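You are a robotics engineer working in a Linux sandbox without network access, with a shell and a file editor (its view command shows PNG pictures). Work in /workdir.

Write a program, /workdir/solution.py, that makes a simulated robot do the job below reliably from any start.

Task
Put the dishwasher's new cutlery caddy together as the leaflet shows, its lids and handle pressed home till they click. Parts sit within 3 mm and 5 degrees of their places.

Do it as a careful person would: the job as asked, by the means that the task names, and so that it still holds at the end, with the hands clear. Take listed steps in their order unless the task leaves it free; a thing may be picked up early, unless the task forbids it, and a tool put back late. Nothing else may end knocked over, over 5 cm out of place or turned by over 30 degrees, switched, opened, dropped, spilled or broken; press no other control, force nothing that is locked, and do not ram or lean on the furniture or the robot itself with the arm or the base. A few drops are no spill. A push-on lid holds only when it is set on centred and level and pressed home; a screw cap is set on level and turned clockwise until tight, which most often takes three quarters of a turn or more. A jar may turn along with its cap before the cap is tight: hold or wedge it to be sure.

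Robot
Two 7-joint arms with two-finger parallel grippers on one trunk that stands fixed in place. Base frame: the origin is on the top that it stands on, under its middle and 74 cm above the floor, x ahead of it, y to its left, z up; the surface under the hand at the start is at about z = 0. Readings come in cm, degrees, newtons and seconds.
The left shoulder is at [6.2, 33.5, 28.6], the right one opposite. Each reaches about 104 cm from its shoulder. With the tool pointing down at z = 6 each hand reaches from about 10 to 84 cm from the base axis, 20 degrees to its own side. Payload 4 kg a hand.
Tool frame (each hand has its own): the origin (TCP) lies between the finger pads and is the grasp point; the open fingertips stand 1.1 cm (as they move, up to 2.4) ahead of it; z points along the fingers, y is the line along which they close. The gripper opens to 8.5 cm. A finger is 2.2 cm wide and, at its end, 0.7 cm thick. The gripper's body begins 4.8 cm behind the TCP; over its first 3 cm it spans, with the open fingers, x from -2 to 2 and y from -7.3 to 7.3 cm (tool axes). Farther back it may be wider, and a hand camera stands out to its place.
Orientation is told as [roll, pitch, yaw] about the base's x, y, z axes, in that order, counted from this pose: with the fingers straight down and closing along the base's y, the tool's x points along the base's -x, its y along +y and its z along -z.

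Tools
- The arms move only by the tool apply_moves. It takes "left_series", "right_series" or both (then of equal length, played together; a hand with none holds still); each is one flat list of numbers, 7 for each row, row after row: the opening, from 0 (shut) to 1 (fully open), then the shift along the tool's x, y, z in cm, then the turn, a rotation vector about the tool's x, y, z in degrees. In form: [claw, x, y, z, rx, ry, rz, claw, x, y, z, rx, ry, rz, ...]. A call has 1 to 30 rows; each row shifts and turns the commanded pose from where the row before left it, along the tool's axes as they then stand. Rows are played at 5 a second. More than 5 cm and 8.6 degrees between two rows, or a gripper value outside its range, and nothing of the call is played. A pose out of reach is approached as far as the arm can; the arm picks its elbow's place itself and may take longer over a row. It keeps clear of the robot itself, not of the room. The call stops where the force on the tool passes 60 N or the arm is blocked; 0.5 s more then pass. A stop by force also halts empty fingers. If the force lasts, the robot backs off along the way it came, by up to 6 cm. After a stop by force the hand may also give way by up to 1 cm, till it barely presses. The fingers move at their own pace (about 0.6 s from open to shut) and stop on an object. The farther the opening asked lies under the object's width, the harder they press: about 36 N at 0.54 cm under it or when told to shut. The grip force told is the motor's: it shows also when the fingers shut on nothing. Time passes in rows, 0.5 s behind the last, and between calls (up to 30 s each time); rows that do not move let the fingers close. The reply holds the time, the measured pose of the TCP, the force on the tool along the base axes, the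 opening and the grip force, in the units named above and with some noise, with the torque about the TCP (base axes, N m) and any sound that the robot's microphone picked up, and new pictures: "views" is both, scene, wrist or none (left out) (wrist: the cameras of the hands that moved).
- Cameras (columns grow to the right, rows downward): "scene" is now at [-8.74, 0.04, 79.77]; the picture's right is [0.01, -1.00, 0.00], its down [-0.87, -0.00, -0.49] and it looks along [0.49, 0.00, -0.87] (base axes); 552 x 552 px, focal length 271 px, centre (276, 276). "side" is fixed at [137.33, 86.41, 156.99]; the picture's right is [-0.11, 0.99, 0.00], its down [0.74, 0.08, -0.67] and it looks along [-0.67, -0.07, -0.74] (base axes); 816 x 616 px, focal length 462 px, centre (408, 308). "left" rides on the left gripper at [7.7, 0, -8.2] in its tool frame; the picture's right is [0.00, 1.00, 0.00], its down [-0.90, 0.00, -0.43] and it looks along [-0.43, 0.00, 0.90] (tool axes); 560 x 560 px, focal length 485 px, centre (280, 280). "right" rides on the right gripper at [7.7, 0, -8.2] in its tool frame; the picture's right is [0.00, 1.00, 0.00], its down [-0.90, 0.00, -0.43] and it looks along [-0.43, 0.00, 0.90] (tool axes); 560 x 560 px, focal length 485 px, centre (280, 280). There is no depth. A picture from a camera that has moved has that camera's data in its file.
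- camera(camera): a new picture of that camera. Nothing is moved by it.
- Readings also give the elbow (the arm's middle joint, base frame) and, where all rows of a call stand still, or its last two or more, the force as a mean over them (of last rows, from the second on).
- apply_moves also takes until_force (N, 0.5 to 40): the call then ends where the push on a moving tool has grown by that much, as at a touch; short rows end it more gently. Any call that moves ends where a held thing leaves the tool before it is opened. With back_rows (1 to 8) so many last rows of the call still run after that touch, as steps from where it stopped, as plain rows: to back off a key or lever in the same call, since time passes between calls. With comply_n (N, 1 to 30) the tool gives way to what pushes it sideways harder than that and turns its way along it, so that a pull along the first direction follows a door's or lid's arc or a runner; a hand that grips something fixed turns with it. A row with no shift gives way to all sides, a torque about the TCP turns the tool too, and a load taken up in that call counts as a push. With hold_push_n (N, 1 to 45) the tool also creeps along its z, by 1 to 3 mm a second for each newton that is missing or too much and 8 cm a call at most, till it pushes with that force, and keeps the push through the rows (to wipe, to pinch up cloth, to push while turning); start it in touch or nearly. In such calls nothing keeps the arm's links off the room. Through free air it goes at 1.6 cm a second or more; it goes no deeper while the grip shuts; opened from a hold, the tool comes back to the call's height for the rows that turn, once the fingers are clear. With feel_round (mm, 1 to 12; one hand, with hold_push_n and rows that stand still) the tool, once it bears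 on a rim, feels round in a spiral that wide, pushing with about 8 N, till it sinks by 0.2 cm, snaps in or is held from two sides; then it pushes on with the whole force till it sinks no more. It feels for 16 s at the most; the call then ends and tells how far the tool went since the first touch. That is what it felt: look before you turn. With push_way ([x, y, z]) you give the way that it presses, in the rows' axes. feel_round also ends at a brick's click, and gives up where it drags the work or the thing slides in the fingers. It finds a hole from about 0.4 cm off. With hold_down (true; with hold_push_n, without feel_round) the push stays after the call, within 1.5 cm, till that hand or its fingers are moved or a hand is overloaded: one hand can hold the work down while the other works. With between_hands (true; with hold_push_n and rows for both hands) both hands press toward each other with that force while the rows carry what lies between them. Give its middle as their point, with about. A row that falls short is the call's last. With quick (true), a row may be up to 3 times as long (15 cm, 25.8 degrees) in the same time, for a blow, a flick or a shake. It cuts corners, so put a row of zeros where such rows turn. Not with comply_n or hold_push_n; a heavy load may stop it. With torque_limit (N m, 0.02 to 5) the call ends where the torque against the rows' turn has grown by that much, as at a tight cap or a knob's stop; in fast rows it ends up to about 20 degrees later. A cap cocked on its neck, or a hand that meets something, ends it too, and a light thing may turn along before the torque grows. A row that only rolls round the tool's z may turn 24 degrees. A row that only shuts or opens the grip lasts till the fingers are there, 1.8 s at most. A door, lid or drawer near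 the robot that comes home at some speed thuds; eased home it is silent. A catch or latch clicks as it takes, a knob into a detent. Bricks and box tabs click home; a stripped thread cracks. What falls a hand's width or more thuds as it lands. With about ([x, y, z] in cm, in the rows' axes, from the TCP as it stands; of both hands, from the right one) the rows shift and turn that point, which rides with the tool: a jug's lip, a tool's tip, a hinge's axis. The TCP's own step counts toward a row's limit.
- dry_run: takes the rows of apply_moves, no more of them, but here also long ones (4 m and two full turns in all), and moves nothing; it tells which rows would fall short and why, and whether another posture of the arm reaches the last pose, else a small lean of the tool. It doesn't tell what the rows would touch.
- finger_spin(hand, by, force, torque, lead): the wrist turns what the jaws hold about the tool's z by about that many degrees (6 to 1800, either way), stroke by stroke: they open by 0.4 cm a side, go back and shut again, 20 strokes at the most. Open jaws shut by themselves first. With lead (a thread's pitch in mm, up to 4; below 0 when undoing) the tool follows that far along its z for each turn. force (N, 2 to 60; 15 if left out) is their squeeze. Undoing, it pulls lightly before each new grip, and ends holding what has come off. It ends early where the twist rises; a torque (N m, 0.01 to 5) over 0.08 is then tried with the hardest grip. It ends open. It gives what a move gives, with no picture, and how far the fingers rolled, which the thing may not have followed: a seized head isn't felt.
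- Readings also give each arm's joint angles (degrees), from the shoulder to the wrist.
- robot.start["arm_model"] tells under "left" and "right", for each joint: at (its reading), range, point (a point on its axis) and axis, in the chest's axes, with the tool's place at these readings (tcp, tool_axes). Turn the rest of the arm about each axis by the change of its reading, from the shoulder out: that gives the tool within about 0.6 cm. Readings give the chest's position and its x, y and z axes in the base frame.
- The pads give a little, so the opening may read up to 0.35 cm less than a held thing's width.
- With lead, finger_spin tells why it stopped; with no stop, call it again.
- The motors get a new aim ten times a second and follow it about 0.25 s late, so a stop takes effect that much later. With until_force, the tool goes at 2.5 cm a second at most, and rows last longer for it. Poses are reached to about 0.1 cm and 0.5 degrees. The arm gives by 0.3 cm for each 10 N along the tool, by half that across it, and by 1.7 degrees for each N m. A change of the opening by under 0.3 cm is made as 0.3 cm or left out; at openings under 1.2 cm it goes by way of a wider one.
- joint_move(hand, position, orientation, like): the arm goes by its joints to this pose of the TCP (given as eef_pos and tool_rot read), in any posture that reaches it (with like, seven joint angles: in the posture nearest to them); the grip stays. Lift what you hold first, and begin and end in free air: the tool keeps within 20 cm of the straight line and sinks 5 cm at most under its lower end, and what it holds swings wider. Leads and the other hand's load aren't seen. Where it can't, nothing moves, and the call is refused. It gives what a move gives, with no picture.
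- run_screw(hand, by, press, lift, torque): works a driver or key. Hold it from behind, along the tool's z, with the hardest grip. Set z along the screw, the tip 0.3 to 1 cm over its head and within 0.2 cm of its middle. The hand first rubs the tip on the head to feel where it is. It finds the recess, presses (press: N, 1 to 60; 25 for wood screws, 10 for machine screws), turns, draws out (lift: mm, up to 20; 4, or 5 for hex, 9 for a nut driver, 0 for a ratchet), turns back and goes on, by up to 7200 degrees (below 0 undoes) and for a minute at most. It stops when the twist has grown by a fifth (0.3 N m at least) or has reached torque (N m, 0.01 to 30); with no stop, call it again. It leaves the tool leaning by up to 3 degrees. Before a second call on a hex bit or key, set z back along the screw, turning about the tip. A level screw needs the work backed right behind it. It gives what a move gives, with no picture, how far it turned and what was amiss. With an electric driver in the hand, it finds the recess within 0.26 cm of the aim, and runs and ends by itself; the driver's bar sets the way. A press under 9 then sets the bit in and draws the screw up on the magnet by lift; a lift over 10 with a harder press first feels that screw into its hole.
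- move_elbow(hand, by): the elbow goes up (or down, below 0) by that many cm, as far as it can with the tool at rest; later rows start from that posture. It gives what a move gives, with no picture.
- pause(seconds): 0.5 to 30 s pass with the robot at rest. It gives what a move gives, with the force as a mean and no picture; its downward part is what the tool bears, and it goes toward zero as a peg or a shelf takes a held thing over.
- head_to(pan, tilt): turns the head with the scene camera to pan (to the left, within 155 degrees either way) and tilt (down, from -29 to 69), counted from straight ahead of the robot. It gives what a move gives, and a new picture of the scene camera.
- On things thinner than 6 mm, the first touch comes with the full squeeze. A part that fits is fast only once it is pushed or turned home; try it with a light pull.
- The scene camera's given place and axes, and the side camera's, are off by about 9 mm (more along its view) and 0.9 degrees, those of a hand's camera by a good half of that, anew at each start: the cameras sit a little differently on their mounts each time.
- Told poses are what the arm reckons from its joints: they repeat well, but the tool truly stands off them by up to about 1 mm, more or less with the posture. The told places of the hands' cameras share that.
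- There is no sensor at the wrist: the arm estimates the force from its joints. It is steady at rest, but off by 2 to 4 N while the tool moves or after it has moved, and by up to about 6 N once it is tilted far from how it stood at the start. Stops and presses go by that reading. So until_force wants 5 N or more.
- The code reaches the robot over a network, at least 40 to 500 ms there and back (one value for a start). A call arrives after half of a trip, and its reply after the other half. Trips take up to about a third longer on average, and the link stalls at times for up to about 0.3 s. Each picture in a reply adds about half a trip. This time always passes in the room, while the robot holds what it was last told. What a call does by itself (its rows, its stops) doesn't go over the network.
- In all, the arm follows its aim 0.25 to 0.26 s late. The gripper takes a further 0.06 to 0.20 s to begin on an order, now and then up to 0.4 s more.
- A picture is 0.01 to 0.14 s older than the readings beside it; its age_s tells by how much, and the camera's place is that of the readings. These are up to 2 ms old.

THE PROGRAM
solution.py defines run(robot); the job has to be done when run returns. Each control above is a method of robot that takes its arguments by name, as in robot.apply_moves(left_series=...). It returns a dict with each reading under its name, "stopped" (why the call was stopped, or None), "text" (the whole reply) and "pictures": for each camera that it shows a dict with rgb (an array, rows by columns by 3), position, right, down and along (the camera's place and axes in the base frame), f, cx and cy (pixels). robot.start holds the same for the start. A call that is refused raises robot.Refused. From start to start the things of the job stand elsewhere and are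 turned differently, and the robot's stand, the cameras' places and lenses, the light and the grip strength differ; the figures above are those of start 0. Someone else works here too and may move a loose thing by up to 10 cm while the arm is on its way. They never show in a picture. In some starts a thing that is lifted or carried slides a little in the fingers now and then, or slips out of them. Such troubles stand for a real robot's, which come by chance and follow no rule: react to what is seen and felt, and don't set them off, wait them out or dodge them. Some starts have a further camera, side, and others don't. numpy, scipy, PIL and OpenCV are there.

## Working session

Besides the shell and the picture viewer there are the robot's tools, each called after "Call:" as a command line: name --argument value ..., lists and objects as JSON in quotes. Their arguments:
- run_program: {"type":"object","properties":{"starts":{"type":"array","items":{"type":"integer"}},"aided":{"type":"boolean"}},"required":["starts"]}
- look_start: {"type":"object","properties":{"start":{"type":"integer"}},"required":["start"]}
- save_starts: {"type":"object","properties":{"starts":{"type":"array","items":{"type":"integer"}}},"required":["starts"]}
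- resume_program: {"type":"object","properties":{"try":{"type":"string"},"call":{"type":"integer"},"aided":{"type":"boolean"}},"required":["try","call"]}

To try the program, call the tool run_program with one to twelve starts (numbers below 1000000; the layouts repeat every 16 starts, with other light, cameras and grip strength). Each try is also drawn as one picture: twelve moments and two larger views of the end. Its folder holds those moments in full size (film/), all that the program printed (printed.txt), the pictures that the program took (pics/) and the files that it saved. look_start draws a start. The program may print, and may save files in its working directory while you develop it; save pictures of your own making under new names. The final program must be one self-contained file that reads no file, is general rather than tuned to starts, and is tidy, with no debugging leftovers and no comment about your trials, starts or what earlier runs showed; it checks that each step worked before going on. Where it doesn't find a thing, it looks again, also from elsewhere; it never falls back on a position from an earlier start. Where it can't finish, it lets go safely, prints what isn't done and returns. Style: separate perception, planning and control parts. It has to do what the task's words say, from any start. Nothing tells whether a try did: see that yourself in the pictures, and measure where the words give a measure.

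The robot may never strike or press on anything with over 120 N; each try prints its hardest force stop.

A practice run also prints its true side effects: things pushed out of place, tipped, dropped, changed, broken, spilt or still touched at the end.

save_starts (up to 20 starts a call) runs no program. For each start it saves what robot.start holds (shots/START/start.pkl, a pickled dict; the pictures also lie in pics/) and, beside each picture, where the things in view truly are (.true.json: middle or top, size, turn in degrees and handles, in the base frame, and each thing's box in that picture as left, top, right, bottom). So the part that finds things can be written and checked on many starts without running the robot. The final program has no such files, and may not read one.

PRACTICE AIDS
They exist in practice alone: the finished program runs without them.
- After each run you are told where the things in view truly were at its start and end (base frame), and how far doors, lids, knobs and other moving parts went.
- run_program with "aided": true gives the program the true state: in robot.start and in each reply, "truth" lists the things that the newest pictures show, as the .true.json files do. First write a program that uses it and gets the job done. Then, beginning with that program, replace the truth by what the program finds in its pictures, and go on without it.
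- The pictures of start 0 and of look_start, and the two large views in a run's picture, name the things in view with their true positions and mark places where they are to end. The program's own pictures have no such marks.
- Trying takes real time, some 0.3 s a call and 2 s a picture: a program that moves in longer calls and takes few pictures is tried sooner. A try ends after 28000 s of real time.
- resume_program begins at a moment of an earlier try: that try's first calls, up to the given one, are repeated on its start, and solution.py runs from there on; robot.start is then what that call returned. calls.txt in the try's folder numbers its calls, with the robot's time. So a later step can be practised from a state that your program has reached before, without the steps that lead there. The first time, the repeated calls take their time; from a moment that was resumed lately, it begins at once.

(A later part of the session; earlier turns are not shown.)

```bash
cd /workdir; cat src/d_grasps.py src/e_planning.py
```

```text
# ----------------------------------------------------------------------------------------------
# Planning: the ways to hold a part
# ----------------------------------------------------------------------------------------------

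@dataclass(eq=False)
class Grasp:
    pose: np.ndarray        # of the tool in the part's frame, with the fingers shut
    width: float
    opening: float          # of the fingers as they come and go
    depth: float            # how far they reach over the part
    cost: float
    final: bool = False     # whether the part can be set in when it is held so
    skew: float = 0.0       # by how much the fingers turn the part as they shut

    def entry(self):
        """The pose to which the tool comes with open fingers."""
        if self.final:
            return self.pose
        pivot = frame((0, 0, finger_reach(self.width) - self.depth / 2), (self.skew, 0, 0))
        return self.pose @ pivot @ frame((0, 0, self.depth / 2 - finger_reach(self.opening)))

    def approach(self):
        return [backed(self.entry, by) for by in (0, 1, 2.5, 5, 8, 11)]


def pointing_down(position, bearing, lean=0.0):
    """The tool pose with the camera's side toward a bearing and the fingers leaning toward that side."""
    return frame(position, (0, 0, bearing)) @ frame(turn=(180, 0, 0)) @ frame(turn=(0, lean, 0))


def from_the_top(top, tips, width, opening, bearing=0, cost=0.0):
    """Grasps, straight and leaning, with the fingers between two heights in a part's frame."""
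    middle, grasps = (top + tips) / 2, []
    for lean, turn in itertools.product(range(-30, 31, 6), (0, 180)):
        slant = np.radians(abs(lean))
        beyond = (middle - tips - 1.1 * np.sin(slant)) / np.cos(slant)
        pose = backed(pointing_down((0, 0, middle), bearing + turn, lean), finger_reach(width) - beyond)
        grasps.append(Grasp(pose, width, opening, top - tips, cost + (lean / 15) ** 2, final=True))
    return sorted(grasps, key=lambda grasp: grasp.cost)


FINAL_GRASPS = {
    **dict.fromkeys(SLOTS, from_the_top(0, -3.4, 0.4, 2.2)),
    **dict.fromkeys(LIDS, from_the_top(1.5, 0.2, 0.5, 2.0) + from_the_top(1.5, 0.2, 3.1, 4.6, bearing=90, cost=2)),
    HANDLE: from_the_top(0, -2.9, 1.6, 4.0)}


def pinches(box, axis):
    """Grasps across one axis of a box, from all round, that give the pads enough to hold."""
    closing, first, second = np.eye(3)[[axis, (axis + 1) % 3, (axis + 2) % 3]]
    width = 2 * box.half[axis]
    pad = np.array([(x, 0, -z) for x in np.linspace(-1, 1, 9) for z in np.arange(0.05, 3, 0.1)])
    for angle in np.radians(np.arange(0, 360, 22.5)):
        way = np.cos(angle) * first + np.sin(angle) * second
        side = np.cross(closing, way)
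        span = max(np.abs(side) @ box.half - 1.1, 0)
        for offset in np.linspace(-span, span, 2 * int(np.ceil(span / 2.2)) + 1):
            start = box.pose[:3, 3] + offset * side - 30 * way
            enters, leaves = box.crossing(start, way)
            for depth in (0.7, 1.4, 2.6):
                tips = from_axes(closing, way, start + (enters + depth) * way)
                area = 6.6 * (np.abs(place(inverse(box.pose) @ tips, pad)) < box.half).all(1).mean()
                if area < 1.0 or depth > leaves - enters + 1.0:
                    continue
                lever = np.linalg.norm(tips[:2, 3])
                for skew in (0, 22, -22, 44, -44) if width < 1 and depth == 1.4 else (0,):
                    opening = width / np.cos(np.radians(skew)) + depth * np.tan(np.radians(abs(skew))) + 1.8
                    for turn in (0, 180):
                        yield Grasp(backed(tips, finger_reach(width)) @ frame(turn=(0, 0, turn)), width, opening, depth,
                                    1 + 4 / area + lever / 10 + (skew / 22) ** 2, skew=skew)


def hooks(shape, slant=np.radians(30)):
    """Grasps on a divider that lies flat: one finger on its end, the edge of the other in the mouth of a slot."""
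    slots, slotted_side = SLOTS[shape]
    half, rise = shape.solids[0].half[::2]
    width = (half - slots[-1] - SLOT_HALF) / np.cos(slant)
    for end, face, turn in itertools.product((1, -1), repeat=3):
        mouth = np.array([end * (slots[-1] + SLOT_HALF), slotted_side * rise, 0])
        closing = np.array([end * np.cos(slant), -slotted_side * np.sin(slant), 0])
        outward = np.array([end * np.sin(slant), slotted_side * np.cos(slant), 0])
        middle = FALLEN[shape].face @ from_axes(turn * closing, face * UP, mouth + closing * width / 2 + 0.83 * outward)
        yield Grasp(backed(middle, finger_reach(width) - 0.15), width - 0.15, width + 2.0, 0.35, 4)


@functools.cache
def catches(shape):
    """The other grasps by which a part can be taken up, however it lies; the best first."""
    grasps = [grasp for box in shape.solids for axis in range(3) if box.half[axis] < 3 for grasp in pinches(box, axis)
              if clearance(grasp.approach[:3], hand_boxes(grasp.opening), shape.solids) > 0.2
              and clearance([grasp.pose], finger_boxes(grasp.width + 0.4), shape.solids) > 0.1]
    return sorted(grasps + (list(hooks(shape)) if shape in SLOTS else []), key=lambda grasp: grasp.cost)


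def leaves_room(held, grasp, margin=1.0):
    """Whether a second hand can come to a grasp while the first one holds the part."""
    holder = [box.moved(held.pose) for box in hand_boxes(held.opening)]
    return clearance(grasp.approach, hand_boxes(grasp.opening), holder) > margin


def leads_on(shape, held):
    """Whether a part that is held so can be set in, by this hand or by the other."""
    return held.final or any(leaves_room(held, grasp) for grasp in FINAL_GRASPS[shape])


def successors(shape, held):
    """The grasps with which the other hand may take a part over: final ones, or else such as lead on to one."""
    if leads_on(shape, replace(held, final=False)):
        return [grasp for grasp in FINAL_GRASPS[shape] if leaves_room(held, grasp)][:12]
    firm = (grasp for grasp in catches(shape) if grasp.depth > 1 and not grasp.skew)
    return list(itertools.islice((grasp for grasp in firm if leaves_room(held, grasp) and leads_on(shape, grasp)), 12))


def closing_axis(grip):
    """The part's axis along which the fingers close, from its pose in the tool's frame."""
    return int(np.abs(grip[1, :3]).argmax())


def jaws_aligned(grip):
    """A part's pose in the tool's frame once the jaws have centred it and squared it up."""
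    closing = grip[:3, closing_axis(grip)]
    aligned = swung(closing, (0, np.sign(closing[1]), 0), grip[:3, 3]) @ grip
    aligned[1, 3] = 0
    return aligned


# ----------------------------------------------------------------------------------------------
# Planning: what is where, and how the arms get there
# ----------------------------------------------------------------------------------------------

UPPER_ARM, FOREARM, WRIST_IN_TOOL = 42.1, 31.4, (0, 0, -31.0)

# The leaflet's steps: each part's seat in the shell's frame, whose y runs along the shell.
STEPS = (
    [(LONG_DIVIDER, frame((0, 0, -0.05), (0, 0, 90)))]
    + [(CROSS_DIVIDER, frame((0, row * CELL_PITCH, -0.05))) for row in (0, 1, -1)]
    + [(BLUE_LID, frame((2.9 * side, row * CELL_PITCH, 0.3))) for side in (1, -1) for row in (-0.5, 0.5)]
    + [(ORANGE_LID, frame((2.9 * side, -1.5 * side * CELL_PITCH, 0.3))) for side in (1, -1)]
    + [(HANDLE, frame((0, 0, 7.7), (0, 0, 90)))])


@dataclass(eq=False)
class Part:
    shape: Shape
    pose: np.ndarray
    upright: bool = True    # whether it stands on the board or the table as it did at first

    def boxes(self):
        return [box.moved(self.pose) for box in self.shape.solids]

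    def moved(self, pose):
        return Part(self.shape, pose @ self.pose, upright=False)

    def face(self):
        return self.pose @ FALLEN[self.shape].face

    def stance(self):
        """Its pose without the lean that its clips allow."""
        return level(self.pose) if self.upright and self.shape in CLIPS else self.pose

    def lowest(self):
        return corners_of(self.boxes())[:, 2].min()


class Bench:
    """What is known of the table: the shell, the loose parts and, in the shell's frame, the fitted ones."""

    def __init__(self, shoulders):
        self.shell = None
        self.loose, self.fitted = [], []
        self.back = 42.0        # up to this distance ahead the table is known to hold only parts
        self.fixtures = [Box.spanning((x - 5, x + 5), (y - 5, y + 5), (0, z + 6))
                         for x, y, z in [*shoulders, (0, 0, 40)]]

    def note_shell(self, pose):
        self.shell = Part(SHELL, frame(pose[:3, 3], (0, 0, wrapped(heading(pose), 180))))

    def note(self, part):
        self.loose.append(part)
        if part.upright and part.shape in CLIPS:
            self.fixtures += [box.moved(part.stance()) for box in CLIPS[part.shape]]
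            self.back = max(self.back, corners_of(part.boxes())[:, 0].max() + 3)

    def forget(self, part):
        self.loose = [other for other in self.loose if other is not part]

    def has_room(self, part):
        """Whether a part could be where it seems to be without running through a known thing."""
        known = self.boxes() + (self.shell.boxes() if part.upright else [])
        return (all(distance(other.pose, part.pose) > 2 for other in self.loose if other.shape is part.shape)
                and clearance([part.pose], part.shape.solids, known) > -0.39 and part.lowest() > -0.7)

    def on_caddy(self, part):
        return clearance([part.pose], part.shape.solids, self.shell.boxes()) < 0.3

    def covers(self):
        """The fitted lids and the handle, which hide parts of the caddy from above, in the shell's frame."""
        return [box for part in self.fitted if part.shape not in SLOTS for box in part.boxes()]

    def boxes(self, without=None):
        caddy = SHELL_WALLS + [box for part in self.fitted for box in part.boxes()]
        return ([box for part in self.loose if part is not without for box in part.boxes()]
                + ([box.moved(self.shell.pose) for box in caddy] if self.shell else []))

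    def obstacles(self, without=None):
        """All known things, the clips, the robot's posts and the room behind the parts, where the leaflet leans."""
        back = max([self.back] + [box.corners()[:, 0].max() + 2 for box in self.boxes()])
        behind = Box.spanning((0, 30), (-90, 90), (0, 31)).moved(frame((back, 0, 0), (0, 30, 0)))
        return self.boxes(without) + self.fixtures + [behind]


def ground(height):
    return Box.spanning((-50, 150), (-150, 150), (-50, height))


def posture(shoulder, tool):
    """The angles of an arm with its elbow up: its bearing, shoulder, elbow, wrist bend and wrist turn."""
    reach = place(tool, WRIST_IN_TOOL) - shoulder
    span = np.linalg.norm(reach)
    bearing = np.arctan2(reach[1], reach[0])
    elbow = np.arccos(np.clip((span ** 2 - UPPER_ARM ** 2 - FOREARM ** 2) / (2 * UPPER_ARM * FOREARM), -1, 1))
    upper = np.arccos(reach[2] / span) - np.arctan2(FOREARM * np.sin(elbow), UPPER_ARM + FOREARM * np.cos(elbow))
    forearm = [*np.sin(upper + elbow) * np.array([np.cos(bearing), np.sin(bearing)]), np.cos(upper + elbow)]
    bend = np.arccos(np.clip(tool[:3, 2] @ forearm, -1, 1))
    twist = np.arctan2(tool[1, 0] + tool[0, 1], tool[0, 0] - tool[1, 1])
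    return (*np.degrees([bearing, upper, elbow, bend]), wrapped(np.degrees(twist - bearing)))


def strain(shoulder, tool):
    """How awkward a pose is for an arm: 0 when easy, infinite when out of its reach."""
    bearing, upper, elbow, bend, turn = posture(shoulder, tool)
    if abs(bearing) > 115 or upper < -25 or not 25 < elbow < 142 or bend > 111 or abs(turn) > 150 or tool[2, 2] > 0.2:
        return np.inf
    excess = np.array([(15 - upper) / 10, (elbow - 132) / 10, (50 - elbow) / 15, (bend - 100) / 10,
                       (abs(turn) - 110) / 40, (tool[2, 2] + 0.5) * 2])
    return float((np.maximum(excess, 0) ** 2).sum() + 0.1 * (turn / 150) ** 2)


def cheapest_first(ranked):
    """The options of a list that gives each with its cost, but for those that are out of the question."""
    return [option for cost, option in sorted(ranked, key=lambda entry: entry[0]) if cost < np.inf]


def between(shoulder, start, goal, arc):
    """Poses on the way to the goal, straight or in an arc round the shoulder, that keep the wrist in its range."""
    first, last = posture(shoulder, start), posture(shoulder, goal)
    swing = last[0] - first[0]
    spin = swing + last[4] - first[4]
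    rest = turn_between(start, frame(turn=(0, 0, -spin)) @ goal)
    radii = [np.linalg.norm((place(pose, WRIST_IN_TOOL) - shoulder)[:2]) for pose in (start, goal)]
    length = max(distance(start, goal), np.radians(abs(swing)) * np.mean(radii) if arc else 0)
    count = int(max(1, np.ceil(length / 4.5), np.ceil((abs(spin) + np.linalg.norm(rest)) / 8.4)))
    poses = []
    for share in np.arange(1, count + 1) / count:
        pose = frame(turn=(0, 0, share * spin)) @ start @ frame(turn=share * rest)
        pose[:3, 3] = start[:3, 3] + share * (goal[:3, 3] - start[:3, 3])
        if arc:
            wrist = place(frame(shoulder, (0, 0, first[0] + share * swing)), (np.interp(share, (0, 1), radii), 0, 0))
            pose[:2, 3] += (wrist - place(pose, WRIST_IN_TOOL))[:2]
        poses.append(pose)
    return poses


def routes(shoulder, start, goal, boxes, obstacles):
    """Ways up, across and down, each at the lowest height that leaves room under the hand and its load."""
    lowest = max(start[2, 3], goal[2, 3])
    for arc in (True, False):
        for height in np.arange(lowest, max(lowest + 1, 50), 1.0):
            above = at_height(start, height)
            across = [above] + between(shoulder, above, at_height(goal, height), arc)
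            if clearance(across, boxes, obstacles + [ground(BOARD_TOP + HANDLE_HEIGHT)]) > 2.5:
                descent = [at_height(goal, z) for z in np.arange(goal[2, 3], height + 1, 2.0)]
                if clearance(descent, boxes, obstacles) > 0.8:
                    yield across + [goal]
                break


def aimed_at(tool, point, range_):
    """The tool pose, turned like the given one, whose camera has the point in the middle of its picture."""
    return shifted(tool, *(point - place(tool @ CAMERA_IN_TOOL, (0, 0, range_))))


def viewpoints(shoulder, point, range_, wish):
    """Poses from which a hand's camera sees a point, by ease and by what a wish makes of turn, lean and eye."""
    bearing = np.degrees(np.arctan2(point[1] - shoulder[1], point[0] - shoulder[0]))
    ranked = []
    for spin, tip in itertools.product(range(-135, 136, 15), [*range(-60, -10, 10), *range(-10, 25, 5), *range(25, 90, 10)]):
        tool = aimed_at(pointing_down((0, 0, 0), bearing + spin, tip), point, range_)
        ranked.append((strain(shoulder, tool) + wish(spin, tip, (tool @ CAMERA_IN_TOOL)[:3, 3]), tool))
    return cheapest_first(ranked)


def from_above(turn=None, lean=25.0):
    """The wish for a view with the hand turned and leaning about so."""
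    def wish(spin, tip, _):
        return ((tip - lean) / 20) ** 2 + (0 if turn is None else ((spin - turn) / 25) ** 2) if -10 <= tip <= 25 else np.inf
    return wish


def facing(part, screens, other_eye):
    """The wish for a free view of a part's broad side, from another direction than that of another eye."""
    face, points = part.face(), place(part.pose, FALLEN[part.shape].bare.outline.rows[::8, :3])

    def wish(_, __, eye):
        sight = unit(eye - face[:3, 3])
        hidden = np.any([box.hides(eye, points) for box in screens], axis=0).mean()
        return (6 * hidden + 12 * max(0, 0.8 - abs(sight @ face[:3, 2])) ** 2
                + 100 * max(0, sight @ unit(other_eye - face[:3, 3]) - 0.8) ** 2)
    return wish


def placing(shoulder, seat, grip):
    """Of a seat's two ways round, the one that is easier for the arm, and its strain."""
    def cost(pose):
        return strain(shoulder, shifted(pose @ inverse(grip), z=6))
    best = min(seat, seat @ frame(turn=(0, 0, 180)), key=cost)
    return best, cost(best)


def grasp_cost(hand, grasp, tool, seat, failures):
    """What speaks against taking a part with the tool at this pose, to bring it to its seat."""
    onward = placing(hand.shoulder, seat, inverse(grasp.pose))[1] if grasp.final else 6
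    again = sum(distance(tool, failed) < 1.5 and angle_between(tool, failed) < 25 for failed in failures)
    return grasp.cost + strain(hand.shoulder, tool) + strain(hand.shoulder, backed(tool, 10)) + onward + 3 * again


def grasp_options(hands, bench, part, seat, failures):
    """The ways to take a part up from where it is, easiest first: each a hand and its grasp."""
    ranked = []
    for grasp in FINAL_GRASPS[part.shape] + ([] if part.upright else catches(part.shape)):
        tool = part.stance() @ grasp.entry
        if tool[2, 2] < -0.5:
            ranked += [(grasp_cost(hand, grasp, tool, seat, failures) + distance(frame(hand.shoulder), tool) / 15,
                        (hand, grasp)) for hand in hands]
    obstacles, floor = bench.obstacles(without=part), ground(min(BOARD_TOP, part.lowest() + 0.1))
    second_best = []
    for hand, grasp in cheapest_first(ranked):
        tool, boxes = part.stance() @ grasp.entry, hand_boxes(grasp.opening)
        poses = [shifted(tool, z=z) for z in range(0, 15, 2)] if part.upright else part.pose @ np.array(grasp.approach)
        if clearance([tool], boxes, [floor]) > -0.25 and clearance(poses, boxes, obstacles) > 0.25:
            if leads_on(part.shape, grasp):
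                yield hand, grasp
            else:
                second_best.append((hand, grasp))
    yield from second_best


def way_out(tool, boxes, obstacles):
    """The direction in which a part that has just been gripped comes free best."""
    def room(way):
        out = [shifted(tool, *(by * way)) for by in (1, 2, 3.5, 5)]
        poses = out + [shifted(out[-1], z=z) for z in range(2, 14, 2)]
        return min(0.3, clearance(poses, boxes, obstacles)) + 0.1 * way[2]
    sideways = [unit((np.cos(angle), np.sin(angle), rise)) for angle in np.arange(8) * np.pi / 4 for rise in (2, 0.8, 0.3)]
    return max([UP, -tool[:3, 2], *sideways], key=room)


def free_air(bench):
    """Places over the table at which to look at a part or pass it on, each with a cost if it is over the caddy."""
    return [((x, y, z), 2.0 * (np.linalg.norm((bench.shell.pose[:2, 3] - (x, y)) / (10, 16)) < 1))
            for x, y, z in itertools.product((24, 33, 42), (-18, 0, 18), (24, 32))]


def handovers(giver, taker, bench, seat, failures):
    """The ways to pass a held part on, easiest first: each a pose of the giving tool and the other's grasp."""
    held, ranked = giver.grasp, []
    turns = [frame(turn=(roll, 0, yaw)) @ frame(turn=(0, spin, 0))
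             for roll, yaw, spin in itertools.product((-25, 0, 25), (-25, 0, 25), range(0, 360, 30))]
    for grasp in successors(giver.load.shape, held):
        line = unit(place(grasp.pose, WRIST_IN_TOOL) - place(held.pose, WRIST_IN_TOOL)) * np.sign(taker.shoulder[1])
        lined_up = inverse(from_axes(line, np.eye(3)[np.abs(line).argmin()], grasp.pose[:3, 3]))
        for (spot, risk), turn in itertools.product(free_air(bench), turns):
            pose = frame(spot) @ turn @ lined_up
            cost = strain(giver.shoulder, pose @ held.pose) + risk
            if cost < np.inf:
                ranked.append((cost + grasp_cost(taker, grasp, pose @ grasp.entry, seat, failures), (pose, grasp)))
    obstacles = bench.obstacles()
    for pose, grasp in cheapest_first(ranked):
        if clearance(pose @ np.array(grasp.approach), hand_boxes(grasp.opening), obstacles) > 3:
            yield pose @ held.pose, grasp


def resting_places(hand, bench):
    """Tool poses just over free table at which a held part may be put down, nearest first."""
    obstacles, ranked = bench.obstacles(), []
    for x, y, bearing in itertools.product(range(18, 42, 5), range(-40, 41, 5), (0, 90, -90)):
        tool = pointing_down((x, y, 0), bearing)
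        tool = shifted(tool, z=BOARD_TOP + 3 - hand.load.moved(tool).lowest())
        if clearance([shifted(tool, z=-3)], hand.boxes(), obstacles) > 2:
            ranked.append((strain(hand.shoulder, tool) + distance(tool, hand.pose) / 20, tool))
    return cheapest_first(ranked)


def tap_pattern(step, along, across):
    """Offsets along and across a part, nearest first, at which to feel for its way in."""
    grid = itertools.product(range(-along, along + 1), range(-across, across + 1))
    return step * np.array(sorted(grid, key=lambda spot: (spot[0] / along) ** 2 + (spot[1] / across) ** 2))
```

```bash
cd /workdir; cat src/f_control.py src/g_scout.py
```

```text
# ----------------------------------------------------------------------------------------------
# Control
# ----------------------------------------------------------------------------------------------

class Trouble(Exception):
    """A step did not go as planned."""


class Unreachable(Trouble):
    """An arm has no free way to where it should go."""


class Astray(Trouble):
    """A part is not where it should be. It comes with the pose at which it was last known."""

    def __init__(self, part, how):
        super().__init__(f"the {part.shape.name} {how}")
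        self.part = part


class Hand:
    """One arm. It keeps track of the commanded pose and turns poses into rows."""

    AIM_STEP = 0.1      # the arm follows its aim in steps of this size

    def __init__(self, robot, side):
        self.robot, self.side = robot, side
        model = robot.start["arm_model"][side]
        self.shoulder = np.add(robot.start["chest position"], model["point"][1])
        self.joint_sense = np.sign(model["axis"][0][2])
        self.load = None        # the held part, with its pose in the tool's frame
        self.grasp = None       # and how it is held
        self.mount = np.eye(4)
        self.claw = 8.5         # the commanded opening
        self.clicks = 0         # how often something was heard to click home
        self._read(robot.start)
        self.aim = self.pose

    def _read(self, reply):
        self.pose = frame(reply[self.side + "_eef_pos"])
        turn = Rotation.from_euler("xyz", reply[self.side + "_tool_rot"], degrees=True)
        self.pose[:3, :3] = turn.as_matrix() @ np.diag([-1.0, 1.0, -1.0])
        self.opening = reply[self.side + "_opening"]
        self.joints = reply[self.side + "_joint angles"]
        self.clicks += sum(str(reply.get("heard")).count(word) for word in ("snap", "click"))
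        if reply["stopped"] or any("out of reach" in key for key in reply):
            self.aim = self.pose
        if self.load and ("left the tool" in str(reply["stopped"]) or self.opening < 0.94 * self.grasp.width - 0.2):
            part, self.load = self.load.moved(self.pose), None
            raise Astray(part, "slipped out of the fingers")

    def _rows(self, poses, step, turn_step=8.5):
        """The rows that lead from the commanded pose through these poses."""
        rows, here = [], self.aim
        for pose in poses:
            shift, turn = pose[:3, 3] - here[:3, 3], turn_between(here, pose)
            count = int(max(1, np.ceil(np.linalg.norm(shift) / step), np.ceil(np.linalg.norm(turn) / turn_step)))
            for _ in range(count):
                rows.append([*(shift @ here[:3, :3] / count), *(turn / count)])
                here = here @ frame(rows[-1][:3], rows[-1][3:])
        return rows

    def _series(self, rows):
        return {self.side + "_series": [float(value) for row in rows for value in (min(1, self.claw / 8.5), *row)]}

    def _play(self, rows, picture=False, **options):
        """Plays rows until they end or are stopped, and returns the last reply."""
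        while True:
            batch, rows = rows[:30], rows[30:]
            views = "wrist" if picture and not rows else "none"
            reply = self.robot.apply_moves(views=views, **self._series(batch), **options)
            for row in batch:
                self.aim = self.aim @ frame(row[:3], row[3:])
            self._read(reply)
            if not rows or self.aim is self.pose:
                return reply

    def move(self, poses, step=4.9, look=False, rest=True):
        """Goes through the poses in free air and comes to rest. With look, returns the view from there."""
        reply = self._play(self._rows(poses + poses[-1:] * (2 if look else int(rest)), step), picture=look)
        if reply["stopped"] or distance(self.pose, poses[-1]) > 1.0 or (look and not reply["pictures"]):
            raise Trouble(f"the {self.side} arm did not get to its goal ({reply['stopped'] or 'out of reach'})")
        return self._view(reply["pictures"][self.side]) if look else None

    def _view(self, picture):
        axes = np.column_stack([picture["right"], picture["down"], picture["along"]])
        position = self.pose[:3, 3] + axes @ CAMERA_IN_TOOL[:3, :3].T @ CAMERA_IN_TOOL[:3, 3]
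        fingers = [box.grown(0.15).moved(self.pose) for box in finger_boxes(self.opening)]
        return View({**picture, "position": position}, self.mount, fingers)

    def centre(self, goal, point):
        """Corrects sideways until a point that rides with the tool is as near to its place as it gets."""
        for _ in range(3):
            steps = np.round((place(goal, point) - place(self.pose, point))[:2] / self.AIM_STEP / 1.1)
            if not steps.any():
                break
            self.move([shifted(self.aim, *(steps * self.AIM_STEP))])

    def push(self, shift, force=6.0, step=0.5):
        """Goes straight by at most this shift, and tells whether something pushed back that hard."""
        return bool(self._play(self._rows([shifted(self.aim, *shift)], step), until_force=force)["stopped"])

    def lower(self, depth, force=6.0, step=0.5):
        return self.push(-depth * UP, force, step)

    def bear_down(self, force):
        """Creeps straight down until the tool pushes with this force."""
        self._play(self._rows([self.aim] * 15, 1.0), hold_push_n=force, push_way=(-self.aim[2, :3]).tolist())
        self.aim = shifted(self.pose, z=-0.03 * force)

    def lift(self, height, step=1.5):
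        self._play(self._rows([shifted(self.aim, z=height)], step))

    def back_off(self, by):
        self._play(self._rows([backed(self.aim, by)], 1.5))

    def relax(self):
        """Takes the downward push off the tool."""
        self.lift(max(0.0, self.pose[2, 3] - self.aim[2, 3]), step=0.5)

    def untwist(self):
        """Brings the arm into the posture with its elbow up and its joints in mid-range."""
        bearing, upper, elbow, bend, turn = posture(self.shoulder, self.pose)
        like = np.array([bearing * self.joint_sense, upper, 0, elbow, 0, bend, turn * self.joint_sense])
        angles = Rotation.from_matrix(self.pose[:3, :3] @ np.diag([-1, 1, -1])).as_euler("xyz", degrees=True)
        try:
            reply = self.robot.joint_move(hand=self.side, position=self.pose[:3, 3].tolist(),
                                          orientation=angles.tolist(), like=like.tolist())
        except self.robot.Refused:
            return
        self.aim = self.pose
        self._read(reply)

    def set_opening(self, opening):
        self.claw = opening
        self._play(self._rows([self.aim], 1.0))

    def shut_in_place(self, width):
        """Closes on something that lies on the ground, drawing back by as much as the fingertips advance."""
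        for opening in np.arange(self.claw - 0.4, max(width - 0.9, 1.2), -0.4):
            advance, self.claw = finger_reach(opening) - finger_reach(self.opening), opening
            self.back_off(advance)
            if self.opening > opening + 0.25:
                break
        self.set_opening(0)

    def hold(self, shape, grip, grasp):
        """Takes note of a part in the fingers, with its pose in the tool's frame."""
        self.load, self.grasp = Part(shape, grip), replace(grasp, pose=inverse(grip))

    def release(self):
        self.load = None
        self.set_opening(self.grasp.opening)

    def reaches(self, poses):
        rows = self._rows(poses[::-(len(poses) // 25 + 1)][::-1], 100.0, 170.0)
        try:
            return self.side + " hand would fall short" not in self.robot.dry_run(**self._series(rows))
        except self.robot.Refused:
            return False

    def boxes(self):
        return hand_boxes(max(self.opening, self.claw)) + (self.load.boxes() if self.load else [])


class Arms:
    """Both arms. Mostly one works while the other waits at the side."""

    HIGH = 29.0         # from this height of the tool on, an arm may change its posture

    def __init__(self, robot):
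        self.hands = [Hand(robot, "left"), Hand(robot, "right")]
        self.bench = Bench([hand.shoulder for hand in self.hands])
        self.out = list(self.hands)

    def other(self, hand):
        return self.hands[1 - self.hands.index(hand)]

    def holder(self):
        return next((hand for hand in self.hands if hand.load), None)

    def obstacles(self, hand):
        other = self.other(hand)
        return self.bench.obstacles() + [box.moved(other.pose) for box in other.boxes()]

    def use(self, hand):
        """Makes room for one hand, or with None parks both. A hand with a part waits over the table."""
        for other in sorted(self.out, key=lambda other: other.load is not None):
            if other is not hand:
                x, y = other.shoulder[:2]
                self.travel(other, [pointing_down((x + 30, y + aside * np.sign(y), 30), bearing)
                                    for aside in ((5, 0) if other.load else (30, 18)) for bearing in (0, 60 * np.sign(y))])
                self.out.remove(other)

    def way(self, hand, goal, onward=()):
        """A free way to a goal from which the arm also reaches some further poses, or None."""
        for poses in routes(hand.shoulder, hand.aim, goal, hand.boxes(), self.obstacles(hand)):
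            if hand.reaches(poses + list(onward)):
                return poses
        return None

    def untwist(self, hand, limit):
        """Resets an arm whose upper arm has rolled further than a limit, unless the other hand is near."""
        if abs(hand.joints[2]) > limit and distance(hand.pose, self.other(hand).pose) > 35:
            if hand.pose[2, 3] < self.HIGH:
                hand.lift(self.HIGH + 1 - hand.pose[2, 3], step=4)
            hand.untwist()

    def travel(self, hand, goals, look=False, onward=()):
        """Goes to the first of some poses that is free and in reach."""
        self.out += [] if hand in self.out else [hand]
        for limit in (np.inf if hand.load else 90, 20):
            self.untwist(hand, limit)
            for goal in goals[:10]:
                poses = self.way(hand, goal, onward)
                if poses:
                    return hand.move(poses, look=look)
        raise Unreachable(f"the {hand.side} hand has no free way to its goal")

    def view_of(self, hand, point, range_, wish):
        hand.claw = 8.5
        boxes, obstacles = hand.boxes(), self.obstacles(hand) + [ground(BOARD_TOP + 3)]
        goals = (goal for goal in viewpoints(hand.shoulder, np.array(point, float), range_, wish)
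                 if clearance([goal], boxes, obstacles) > 2.5)
        return self.travel(hand, list(itertools.islice(goals, 10)), look=True)


# ----------------------------------------------------------------------------------------------
# Looking round
# ----------------------------------------------------------------------------------------------

@dataclass
class Look:
    """How a kind of part is looked for and looked at."""
    count: int          # how many there are
    support: float      # what a sighting needs to count
    points: int
    range_: float       # from how far it is measured
    turns: tuple = (0,)     # and with the hand turned by how much from the grasp


LOOKS = {LONG_DIVIDER: Look(1, 0.80, 180, 33), CROSS_DIVIDER: Look(3, 0.76, 100, 26), HANDLE: Look(1, 0.70, 160, 33, (90, -90)),
         BLUE_LID: Look(4, 0.85, 140, 23), ORANGE_LID: Look(2, 0.85, 140, 23)}
SURVEY = ((31, 5), (29, 34), (33, -30), (31, -14), (40, -25), (20, 15), (20, -15), (40, 25), (28, -50), (28, 48))
SURVEY_RANGE, CADDY_RANGE = 47, 31
ROUGH_SHELL = replace(SHELL, spread=(1, 1, 1, 1, 1, 2))     # as seen by a camera that is not yet calibrated
ROUGH_RISES = np.arange(-1.5, 1.6, 0.5)


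def shows_shell(sighting):
    return sighting.support > 0.7 and sighting.points > 150


class Scout:
    """Takes the hand cameras where they are needed and keeps the bench up to date."""

    def __init__(self, arms):
        self.arms, self.bench = arms, arms.bench

    def hand_for(self, spot):
        """The nearer hand, unless that one holds something; the other makes room for it."""
        hand = self.arms.hands[0 if spot[1] > 0 else 1]
        hand = self.arms.other(hand) if hand.load else hand
        self.arms.use(hand)
        return hand

    def views(self, spots, wishes=(from_above(),), range_=SURVEY_RANGE):
        """Views of one spot after another, each with its spot and its hand."""
        for spot, wish in itertools.product(spots, wishes):
            try:
                hand = self.hand_for(spot)
                yield spot, hand, self.arms.view_of(hand, (*spot, 0), range_, wish)
            except Unreachable:
                continue

    # The caddy

    def find_shell(self, shape, rises=(0,)):
        last = [self.bench.shell.pose[:2, 3]] if self.bench.shell else []
        for spot, _, view in self.views([*last, *SURVEY]):
            for sighting in filter(shows_shell, search(shape, view, spot, 20, count=2, rises=rises)):
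                return self.bench.note_shell(sighting.pose)
        raise Trouble("the shell was not found")

    def calibrate(self, hand):
        """Learns how the hand's camera sits from the shell as seen from five sides."""
        side = np.sign(hand.shoulder[1])
        for _ in range(3):
            self.arms.use(hand)
            hand.mount = np.eye(4)
            views, poses = [], []
            for turn, lean in ((135, 25), (65, 5), (0, -10), (-65, 5), (-135, 25)):
                shell = self.bench.shell.pose
                view = self.arms.view_of(hand, shell[:3, 3], CADDY_RANGE, from_above(turn * side, lean))
                sighting = refine(ROUGH_SHELL, view, shell, rises=ROUGH_RISES, radius=3.5)
                if shows_shell(sighting):
                    views.append(view)
                    poses.append(sighting.pose)
            if len(views) >= 4:
                mount, shell, misfit = calibrate_camera(views, poses)
                if misfit < 1.2:
                    hand.mount = mount
                    return self.bench.note_shell(shell)
            self.find_shell(ROUGH_SHELL, ROUGH_RISES)
        raise Trouble(f"the {hand.side} camera could not be calibrated")

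    def caddy_shape(self):
        return replace(SHELL, screens=self.bench.covers())

    def view_caddy(self, hand):
        """Looks at the caddy from above and measures where it stands."""
        for turn in (None, 90, -90):
            self.arms.use(hand)
            view = self.arms.view_of(hand, self.bench.shell.pose[:3, 3], CADDY_RANGE, from_above(turn))
            sighting = refine(self.caddy_shape(), view, self.bench.shell.pose)
            if shows_shell(sighting):
                self.bench.note_shell(sighting.pose)
                return view
            self.find_shell(self.caddy_shape())
        raise Trouble("the caddy could not be measured")

    def seated(self, view, shape, seat):
        """Whether a view shows a part in its seat."""
        expected = self.bench.shell.pose @ seat
        covers = [box.moved(self.bench.shell.pose) for box in self.bench.covers()]
        sighting = fit_pose(OVER_CADDY.get(shape, shape), [view], expected, (0.15, 0.15, 0.1, 0.3, 0.3, 1), covers, 4)
        return sighting.support > 0.45 and distance(sighting.pose, expected) < 0.35

    # The loose parts

    def missing(self, shape):
        return LOOKS[shape].count - sum(part.shape is shape for part in self.bench.loose + self.bench.fitted)

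    def note_standing(self, shape, view, spot):
        """Notes the upright parts of one kind that a view shows and that are not yet known."""
        screens = [box.grown(0.5) for box in self.bench.boxes() + self.bench.shell.boxes()]
        for sighting in search(shape, view, spot, 22, screens, self.missing(shape) + 1):
            part, look = Part(shape, sighting.pose), LOOKS[shape]
            sure = sighting.support > look.support and sighting.points >= look.points and tilt(part.pose) < 20
            if sure and self.missing(shape) and self.bench.has_room(part):
                self.bench.note(part)

    def survey(self):
        """Finds the parts, looking from one place after another until none is missing."""
        for spot, _, view in self.views(SURVEY):
            for shape in filter(self.missing, LOOKS):
                self.note_standing(shape, view, spot)
            if not any(map(self.missing, LOOKS)):
                break

    def screens(self, hand, part):
        other = self.arms.other(hand)
        fingers = [box.grown(0.15).moved(other.pose) for box in hand_boxes(other.opening)]
        return [box.grown(0.1) for box in self.bench.boxes(without=part)] + fingers

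    def study(self, hand, part, other_eye, earlier=()):
        """Measures a part in any pose, from its broad side and not from where another eye is. Returns the view."""
        screens = self.screens(hand, part)
        wish = facing(part, screens, other_eye)
        view = self.arms.view_of(hand, part.face()[:3, 3], LOOKS[part.shape].range_ + 2, wish)
        sighting = locate(part.shape, [view, *earlier], part.pose, [part.lowest()], screens)
        if sighting.support < 0.65:
            raise Astray(part, "is not where it seemed to be")
        part.pose = sighting.pose
        return view

    def hunt(self, lost):
        """Finds a part that has fallen or been moved: from several sides round where it last was, then everywhere."""
        shape, round_about = lost.shape, (from_above(), from_above(90, -5), from_above(-90, -5), from_above(0, -5))
        known = len(self.bench.loose)
        for spot, hand, view in itertools.chain(self.views([lost.pose[:2, 3]], round_about, 40), self.views(SURVEY)):
            self.note_standing(shape, view, spot)
            if len(self.bench.loose) > known:
                return self.bench.loose[-1]
            floors = [BOARD_TOP] + [self.bench.shell.pose[2, 3]] * (distance(frame((*spot, 10)), self.bench.shell.pose) < 25)
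            sighting = locate(shape, [view], lost.pose, floors, self.screens(hand, lost))
            part = Part(shape, sighting.pose, upright=False)
            if sighting.support > 0.55:
                with contextlib.suppress(Astray, Unreachable):
                    self.study(hand, part, view.pose[:3, 3], [view])
                    if self.bench.has_room(part):
                        self.bench.note(part)
                        return part
        raise Trouble(f"the {shape.name} was not found")
```

```bash
cd /workdir; cat src/h_job.py
```

```text
# ----------------------------------------------------------------------------------------------
# Taking parts up
# ----------------------------------------------------------------------------------------------

class Picker:
    """Takes a part up, however it lies, and gets it into a grasp with which it can be set in."""

    def __init__(self, scout):
        self.scout, self.arms, self.bench = scout, scout.arms, scout.bench
        self.failures = []      # tool poses at which a grasp came to nothing

    def fetch(self, shape, seat):
        """Takes up a part of one kind: first one that is in the way on the caddy, else one that stands, the nearest."""
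        parts = sorted((part for part in self.bench.loose if part.shape is shape),
                       key=lambda part: (not self.bench.on_caddy(part), not part.upright, distance(part.pose, seat)))
        for part in parts:
            options = grasp_options(self.arms.hands, self.bench, part, seat, self.failures)
            for hand, grasp in itertools.islice(options, 10):
                self.arms.use(hand)
                with contextlib.suppress(Unreachable):
                    return (self.pick if part.upright else self.catch)(hand, part, grasp)
        raise Unreachable(f"no {shape.name} is in reach")

    def pick(self, hand, part, grasp):
        shape, look, tool = part.shape, LOOKS[part.shape], part.stance() @ grasp.pose
        overs = [aimed_at(frame(turn=(0, 0, turn)) @ tool, part.pose[:3, 3], look.range_) for turn in look.turns]
        hand.claw = 8.5
        view = self.arms.travel(hand, [min(overs, key=lambda pose: strain(hand.shoulder, pose))], look=True,
                                onward=[shifted(tool, z=z) for z in (5, 0, 12)])
        sighting = refine(shape, view, part.pose, self.bench.boxes(without=part))
        if sighting.support < 0.8 * look.support or angle_between(turned_like(sighting.pose, part.pose), part.pose) > 20:
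            raise Astray(part, "is not where it was")
        part.pose = turned_like(sighting.pose, part.pose)
        self.take(hand, part, grasp, view)
        hand.lift(4)
        return hand

    def catch(self, hand, part, grasp):
        """Takes up a part that has fallen."""
        hand.claw = grasp.opening
        if not self.arms.way(hand, part.pose @ grasp.approach[-1], [part.pose @ grasp.entry]):
            raise Unreachable(f"the {part.shape.name} cannot be reached that way")
        self.take(hand, part, grasp, self.size_up(hand, part, grasp))
        way = way_out(hand.pose, hand.boxes(), self.bench.obstacles())
        if hand.push(5 * way, force=20):
            self.failures.append(part.pose @ grasp.entry)
            hand.release()
            hand.back_off(8)
            raise Astray(part, "is caught on something")
        return hand

    def size_up(self, hand, part, grasp):
        """Measures a part from aside and then brings the hand in line with its grasp. Returns the view."""
        expected = part.pose
        view = self.scout.study(hand, part, (part.pose @ grasp.approach[3] @ CAMERA_IN_TOOL)[:3, 3])
        giver = self.arms.holder()
        if giver:
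            giver.hold(part.shape, inverse(giver.pose) @ part.pose, giver.grasp)
        unchanged = distance(part.pose, expected) < 0.6 and angle_between(part.pose, expected) < 8
        if not (leaves_room(giver.grasp, grasp, margin=0.4) if giver else unchanged):
            raise Trouble(f"the {part.shape.name} lies otherwise than it seemed")
        hand.claw = grasp.opening
        try:
            self.arms.travel(hand, [part.pose @ grasp.approach[-1]], onward=[part.pose @ grasp.entry])
        except Unreachable:
            self.failures.append(part.pose @ grasp.entry)
            raise
        return view

    def take(self, hand, part, grasp, earlier):
        """Measures a part again from close by, puts the fingers round it and shuts them."""
        shape, screens = part.shape, self.scout.screens(hand, part)
        model, spread = (shape, shape.spread) if part.upright else (FALLEN[shape].full, (0.5, 0.5, 0.5, 3, 3, 3))
        way = -UP if part.upright else (part.pose @ grasp.entry)[:3, 2]

        def short_of(gap):
            return shifted(part.stance() @ grasp.entry, *(-gap * way))

        hand.claw = grasp.opening
        start = max(grasp.depth + 2.5, (short_of(0) - hand.aim)[:3, 3] @ way - 8)
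        view = hand.move([short_of(start), short_of(grasp.depth + 2.5)], look=True)
        part.pose = fit_pose(model, [earlier, view], part.pose, spread, screens, reach=4).pose
        try:
            if fit_pose(model, [view], part.pose, [0.03] * 6, screens, reach=3).support < 0.4:
                raise Astray(part, "has moved")
            hand.move([short_of(grasp.depth + 1)])
            self.close_on(hand, part, grasp, short_of(0), way)
        except Astray:
            self.failures.append(short_of(0))
            hand.set_opening(grasp.opening)
            hand.move([short_of(11)], step=1.5)
            raise
        self.bench.forget(part)
        grip = jaws_aligned(inverse(hand.pose) @ part.stance()) if grasp.final else inverse(grasp.pose)
        hand.hold(shape, grip, grasp)

    def close_on(self, hand, part, grasp, tool, way):
        """The last stretch. Round a flat thing the fingers feel for what it lies on."""
        flat = grasp.depth < 0.5
        if not grasp.final:
            hand.centre(shifted(tool, *(-(grasp.depth + 1) * way)), (0, 0, FINGER_REACH))
        if hand.push((grasp.depth + 1 + 0.4 * flat) * way, force=6 if flat else 8):
            if grasp.final or (tool - hand.pose)[:3, 3] @ way > 0.15 + 0.35 * grasp.depth:
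                raise Astray(part, "cannot be got at that way")
            hand.back_off(0.05)
        if part.upright:
            hand.centre(tool, (0, 0, FINGER_REACH))
        if grasp.final:
            hand.set_opening(0)
        else:
            hand.shut_in_place(grasp.width)
        leeway = 0.2 + 0.05 * grasp.width
        if not -leeway < hand.opening - grasp.width < (grasp.opening if grasp.skew else leeway + 0.2 * (not part.upright)):
            raise Astray(part, "is not in the fingers")

    def hand_over(self, giver, seat):
        """Passes the held part to the other hand, and returns that one."""
        taker = self.arms.other(giver)
        self.arms.use(giver)
        for _ in range(6):
            for tool, grasp in itertools.islice(handovers(giver, taker, self.bench, seat, self.failures), 1):
                try:
                    self.arms.travel(giver, [tool])
                except Unreachable:
                    self.failures.append(tool @ giver.load.pose @ grasp.entry)
                    continue
                part = giver.load.moved(giver.pose)
                self.take(taker, part, grasp, self.size_up(taker, part, grasp))
                giver.release()
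                giver.back_off(14)
                return taker
        raise Unreachable(f"the {giver.load.shape.name} cannot be passed to the other hand")

    def check_grip(self, hand):
        """Has the other hand measure how the part sits in the fingers."""
        self.arms.use(hand)
        spots = cheapest_first([(risk + distance(frame(spot), hand.pose) / 20, spot) for spot, risk in free_air(self.bench)])
        self.arms.travel(hand, [pointing_down(spot, 0) for spot in spots])
        part = hand.load.moved(hand.pose)
        self.scout.study(self.arms.other(hand), part, hand.pose[:3, 3] + 30 * UP)
        held = inverse(part.pose) @ hand.pose
        firm = any(distance(held, grasp.pose) < 0.3 + grasp.depth / 2 and angle_between(held, grasp.pose) < 10
                   for grasp in FINAL_GRASPS[part.shape])
        hand.hold(part.shape, jaws_aligned(inverse(held)) if firm else inverse(held), replace(hand.grasp, final=firm))

    def put_down(self, hand):
        """Lays the held part on free table."""
        self.arms.use(hand)
        self.arms.travel(hand, resting_places(hand, self.bench))
        hand.lower(5)
        hand.release()
        hand.lift(15)


# ----------------------------------------------------------------------------------------------
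# Setting parts in
# ----------------------------------------------------------------------------------------------

class Fitter:
    """Brings a held part into its seat by sight and touch."""

    def __init__(self, scout):
        self.scout, self.arms, self.bench = scout, scout.arms, scout.bench

    def hover(self, hand, seat):
        """Carries the held part over its seat and measures both there. Returns the tool's pose for the seat."""
        shape = hand.load.shape
        target, _ = placing(hand.shoulder, self.bench.shell.pose @ seat, hand.load.pose)
        way_round = inverse(self.bench.shell.pose) @ target
        over = shifted(target, z=shape.height - seat[2, 3] + 3.0)
        self.arms.use(hand)
        view = self.arms.travel(hand, [over @ hand.grasp.pose], look=True)
        if shape in LIDS:
            sighting = held_lid(shape, view, hand.pose @ hand.load.pose, closing_axis(hand.load.pose))
            if sighting.support > 0.45:
                hand.hold(shape, inverse(hand.pose) @ sighting.pose, hand.grasp)
        held = [box.grown(0.15) for box in hand.load.moved(hand.pose).boxes()]
        shell = fit_pose(self.scout.caddy_shape(), [view], self.bench.shell.pose, (0.1, 0.1, 0.05, 0.05, 0.05, 0.3),
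                         held, reach=6)
        if shell.support < 0.6:
            raise Trouble("the caddy has moved")
        self.bench.note_shell(shell.pose)
        return self.bench.shell.pose @ way_round @ hand.grasp.pose

    def come_down(self, hand, goal, gap):
        """Brings the held part's foot to a small gap over the rim, straight above its seat."""
        foot = place(hand.load.pose, (0, 0, -hand.load.shape.height))
        hand.move([at_height(goal, hand.aim[2, 3])], step=1.0, rest=False)
        if not hand.lower(place(hand.pose, foot)[2] - self.bench.shell.pose[2, 3] - gap):
            hand.centre(goal, foot)

    def feel_in(self, hand, floor, past, pattern, step=0.5):
        """Lowers the tool toward one height, tapping round for the way in until it gets past another."""
        middle, axes = hand.aim, level(hand.aim @ hand.load.pose)[:3, :2]
        for offset in pattern:
            if offset.any():
                hand.lift(0.25)
                hand.move([at_height(shifted(middle, *axes @ offset), hand.aim[2, 3])])
            hand.lower(hand.aim[2, 3] - floor, step=step)
            if hand.pose[2, 3] < past:
                return
        raise Trouble(f"the {hand.load.shape.name} does not go in")

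    def set_in(self, hand, seat):
        """Sets the held part in, presses it home and lets go."""
        shape, clicks = hand.load.shape, hand.clicks
        goal = self.hover(hand, seat)
        home = goal[2, 3]
        self.come_down(hand, goal, 0.3 if shape in LIDS else 0.8)
        if shape in SLOTS:
            floor = home - 0.4 if shape is LONG_DIVIDER else home + hand.grasp.depth + 0.4
            self.feel_in(hand, floor, home + DIVIDER_HEIGHT - 1.5, tap_pattern(0.13, 3, 1))
            if hand.pose[2, 3] > floor + 0.5:
                self.feel_in(hand, floor, floor + (2 if shape is LONG_DIVIDER else 0.5), tap_pattern(0.07, 2, 2))
        else:
            if shape is HANDLE:
                self.feel_in(hand, home - 1, home + 1.2, tap_pattern(0.17, 3, 1), step=0.3)
            else:
                self.feel_in(hand, home - 0.6, home + 0.33, tap_pattern(0.1, 3, 2), step=0.2)
            self.press_home(hand, clicks)
        hand.relax()
        hand.release()
        hand.lift(5)

    def press_home(self, hand, clicks):
        for force in (25, 40):
            if hand.clicks == clicks:
                hand.lower(4, force, step=0.15)
        if hand.clicks == clicks:
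            hand.bear_down(45)
        if hand.clicks == clicks:
            raise Trouble(f"the {hand.load.shape.name} did not click")

    def tamp(self, hand, shape, seat):
        """Pushes a divider down with the fingertips, and tells whether they then feel it level with the rim."""
        rim = self.bench.shell.pose[2, 3]
        hand.set_opening(0)
        for force in (6, 12, 20):
            hand.lower(hand.aim[2, 3] - rim, force)
            flush = corners_of([box.moved(hand.pose) for box in finger_boxes(0)])[:, 2].min() < rim + 0.35
            if flush:
                break
        hand.lift(6)
        return flush


# ----------------------------------------------------------------------------------------------
# The job
# ----------------------------------------------------------------------------------------------

class Assembly:
    ATTEMPTS = 12

    def __init__(self, robot):
        self.arms = Arms(robot)
        self.bench = self.arms.bench
        self.scout = Scout(self.arms)
        self.picker, self.fitter = Picker(self.scout), Fitter(self.scout)
        self.troubles = (Trouble, robot.Refused)
        self.astray = None      # the part that has to be found again
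        self.home = False       # whether the step's part was heard or felt to go home

    def prepare(self):
        self.scout.find_shell(ROUGH_SHELL, ROUGH_RISES)
        for hand in self.arms.hands:
            self.scout.calibrate(hand)
        self.scout.survey()

    def work(self, shape, seat):
        """Fetches the step's part, unless it is in hand, sets it in and checks it."""
        hand = self.arms.holder()
        if not hand:
            if not any(part.shape is shape for part in self.bench.loose):
                self.scout.hunt(Part(shape, self.bench.shell.pose @ seat))
            hand = self.picker.fetch(shape, self.bench.shell.pose @ seat)
        while not hand.grasp.final:
            hand = self.picker.hand_over(hand, self.bench.shell.pose @ seat)
        self.fitter.set_in(hand, seat)
        self.home = shape not in SLOTS or self.fitter.tamp(hand, shape, seat)
        self.astray = Part(shape, self.bench.shell.pose @ seat, upright=False)
        if not (self.home and self.scout.seated(self.scout.view_caddy(hand), shape, seat)):
            raise Astray(self.astray, "does not seem to sit in its place")

    def review(self, shape, seat):
        """Takes the hands clear and finds out how things stand. Tells whether the step is done after all."""
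        self.clear()
        holder = self.arms.holder()
        hand = self.scout.hand_for(self.arms.out[0].shoulder if self.arms.out else (0, 0))
        view = self.scout.view_caddy(hand)
        if holder:
            if holder.grasp.final:
                self.picker.check_grip(holder)
            return False
        if not self.astray:
            return False
        self.bench.forget(self.astray)
        expected = self.bench.shell.pose @ seat
        if self.scout.seated(view, shape, seat):
            part = Part(shape, expected, upright=False)
            self.bench.note(part)
        else:
            part = self.scout.hunt(self.astray)
        self.astray = None
        if distance(part.pose, expected) > 0.4 or angle_between(turned_like(part.pose, expected), expected) > 5:
            return False
        if shape in SLOTS:
            self.arms.use(hand)
            tips = [shifted(expected @ grasp.pose, z=grasp.depth + 3) for grasp in FINAL_GRASPS[shape]]
            self.arms.travel(hand, sorted(tips[:2], key=lambda tool: strain(hand.shoulder, tool)))
            self.home = self.fitter.tamp(hand, shape, seat)
        if self.home:
            self.bench.forget(part)
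        return self.home

    def clear(self):
        for hand in self.arms.out:
            hand.lift(max(0.0, 26 - hand.pose[2, 3]))

    def persist(self, first, again):
        """Does something, and after each trouble takes it up again."""
        for attempt in range(self.ATTEMPTS):
            try:
                return again() if attempt else first()
            except self.troubles as trouble:
                print("Trouble:", trouble)
                if isinstance(trouble, Astray):
                    self.astray = trouble.part
        raise Trouble("it did not work after several attempts")

    def step(self, shape, seat):
        self.astray, self.home, self.picker.failures = None, False, []
        self.persist(lambda: self.work(shape, seat), lambda: self.review(shape, seat) or self.work(shape, seat))
        self.bench.fitted.append(Part(shape, seat))

    def finish(self):
        """Puts down what is still in hand and parks both arms."""
        self.clear()
        if self.arms.holder():
            self.picker.put_down(self.arms.holder())
        self.arms.use(None)

    def run(self):
        try:
            self.persist(self.prepare, lambda: self.clear() or self.prepare())
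            for shape, seat in STEPS:
                self.step(shape, seat)
        except Trouble:
            print("Not fitted:", ", ".join(shape.name for shape, _ in STEPS[len(self.bench.fitted):]))
        with contextlib.suppress(Trouble):
            self.persist(self.finish, self.finish)


def run(robot):
    Assembly(robot).run()
```

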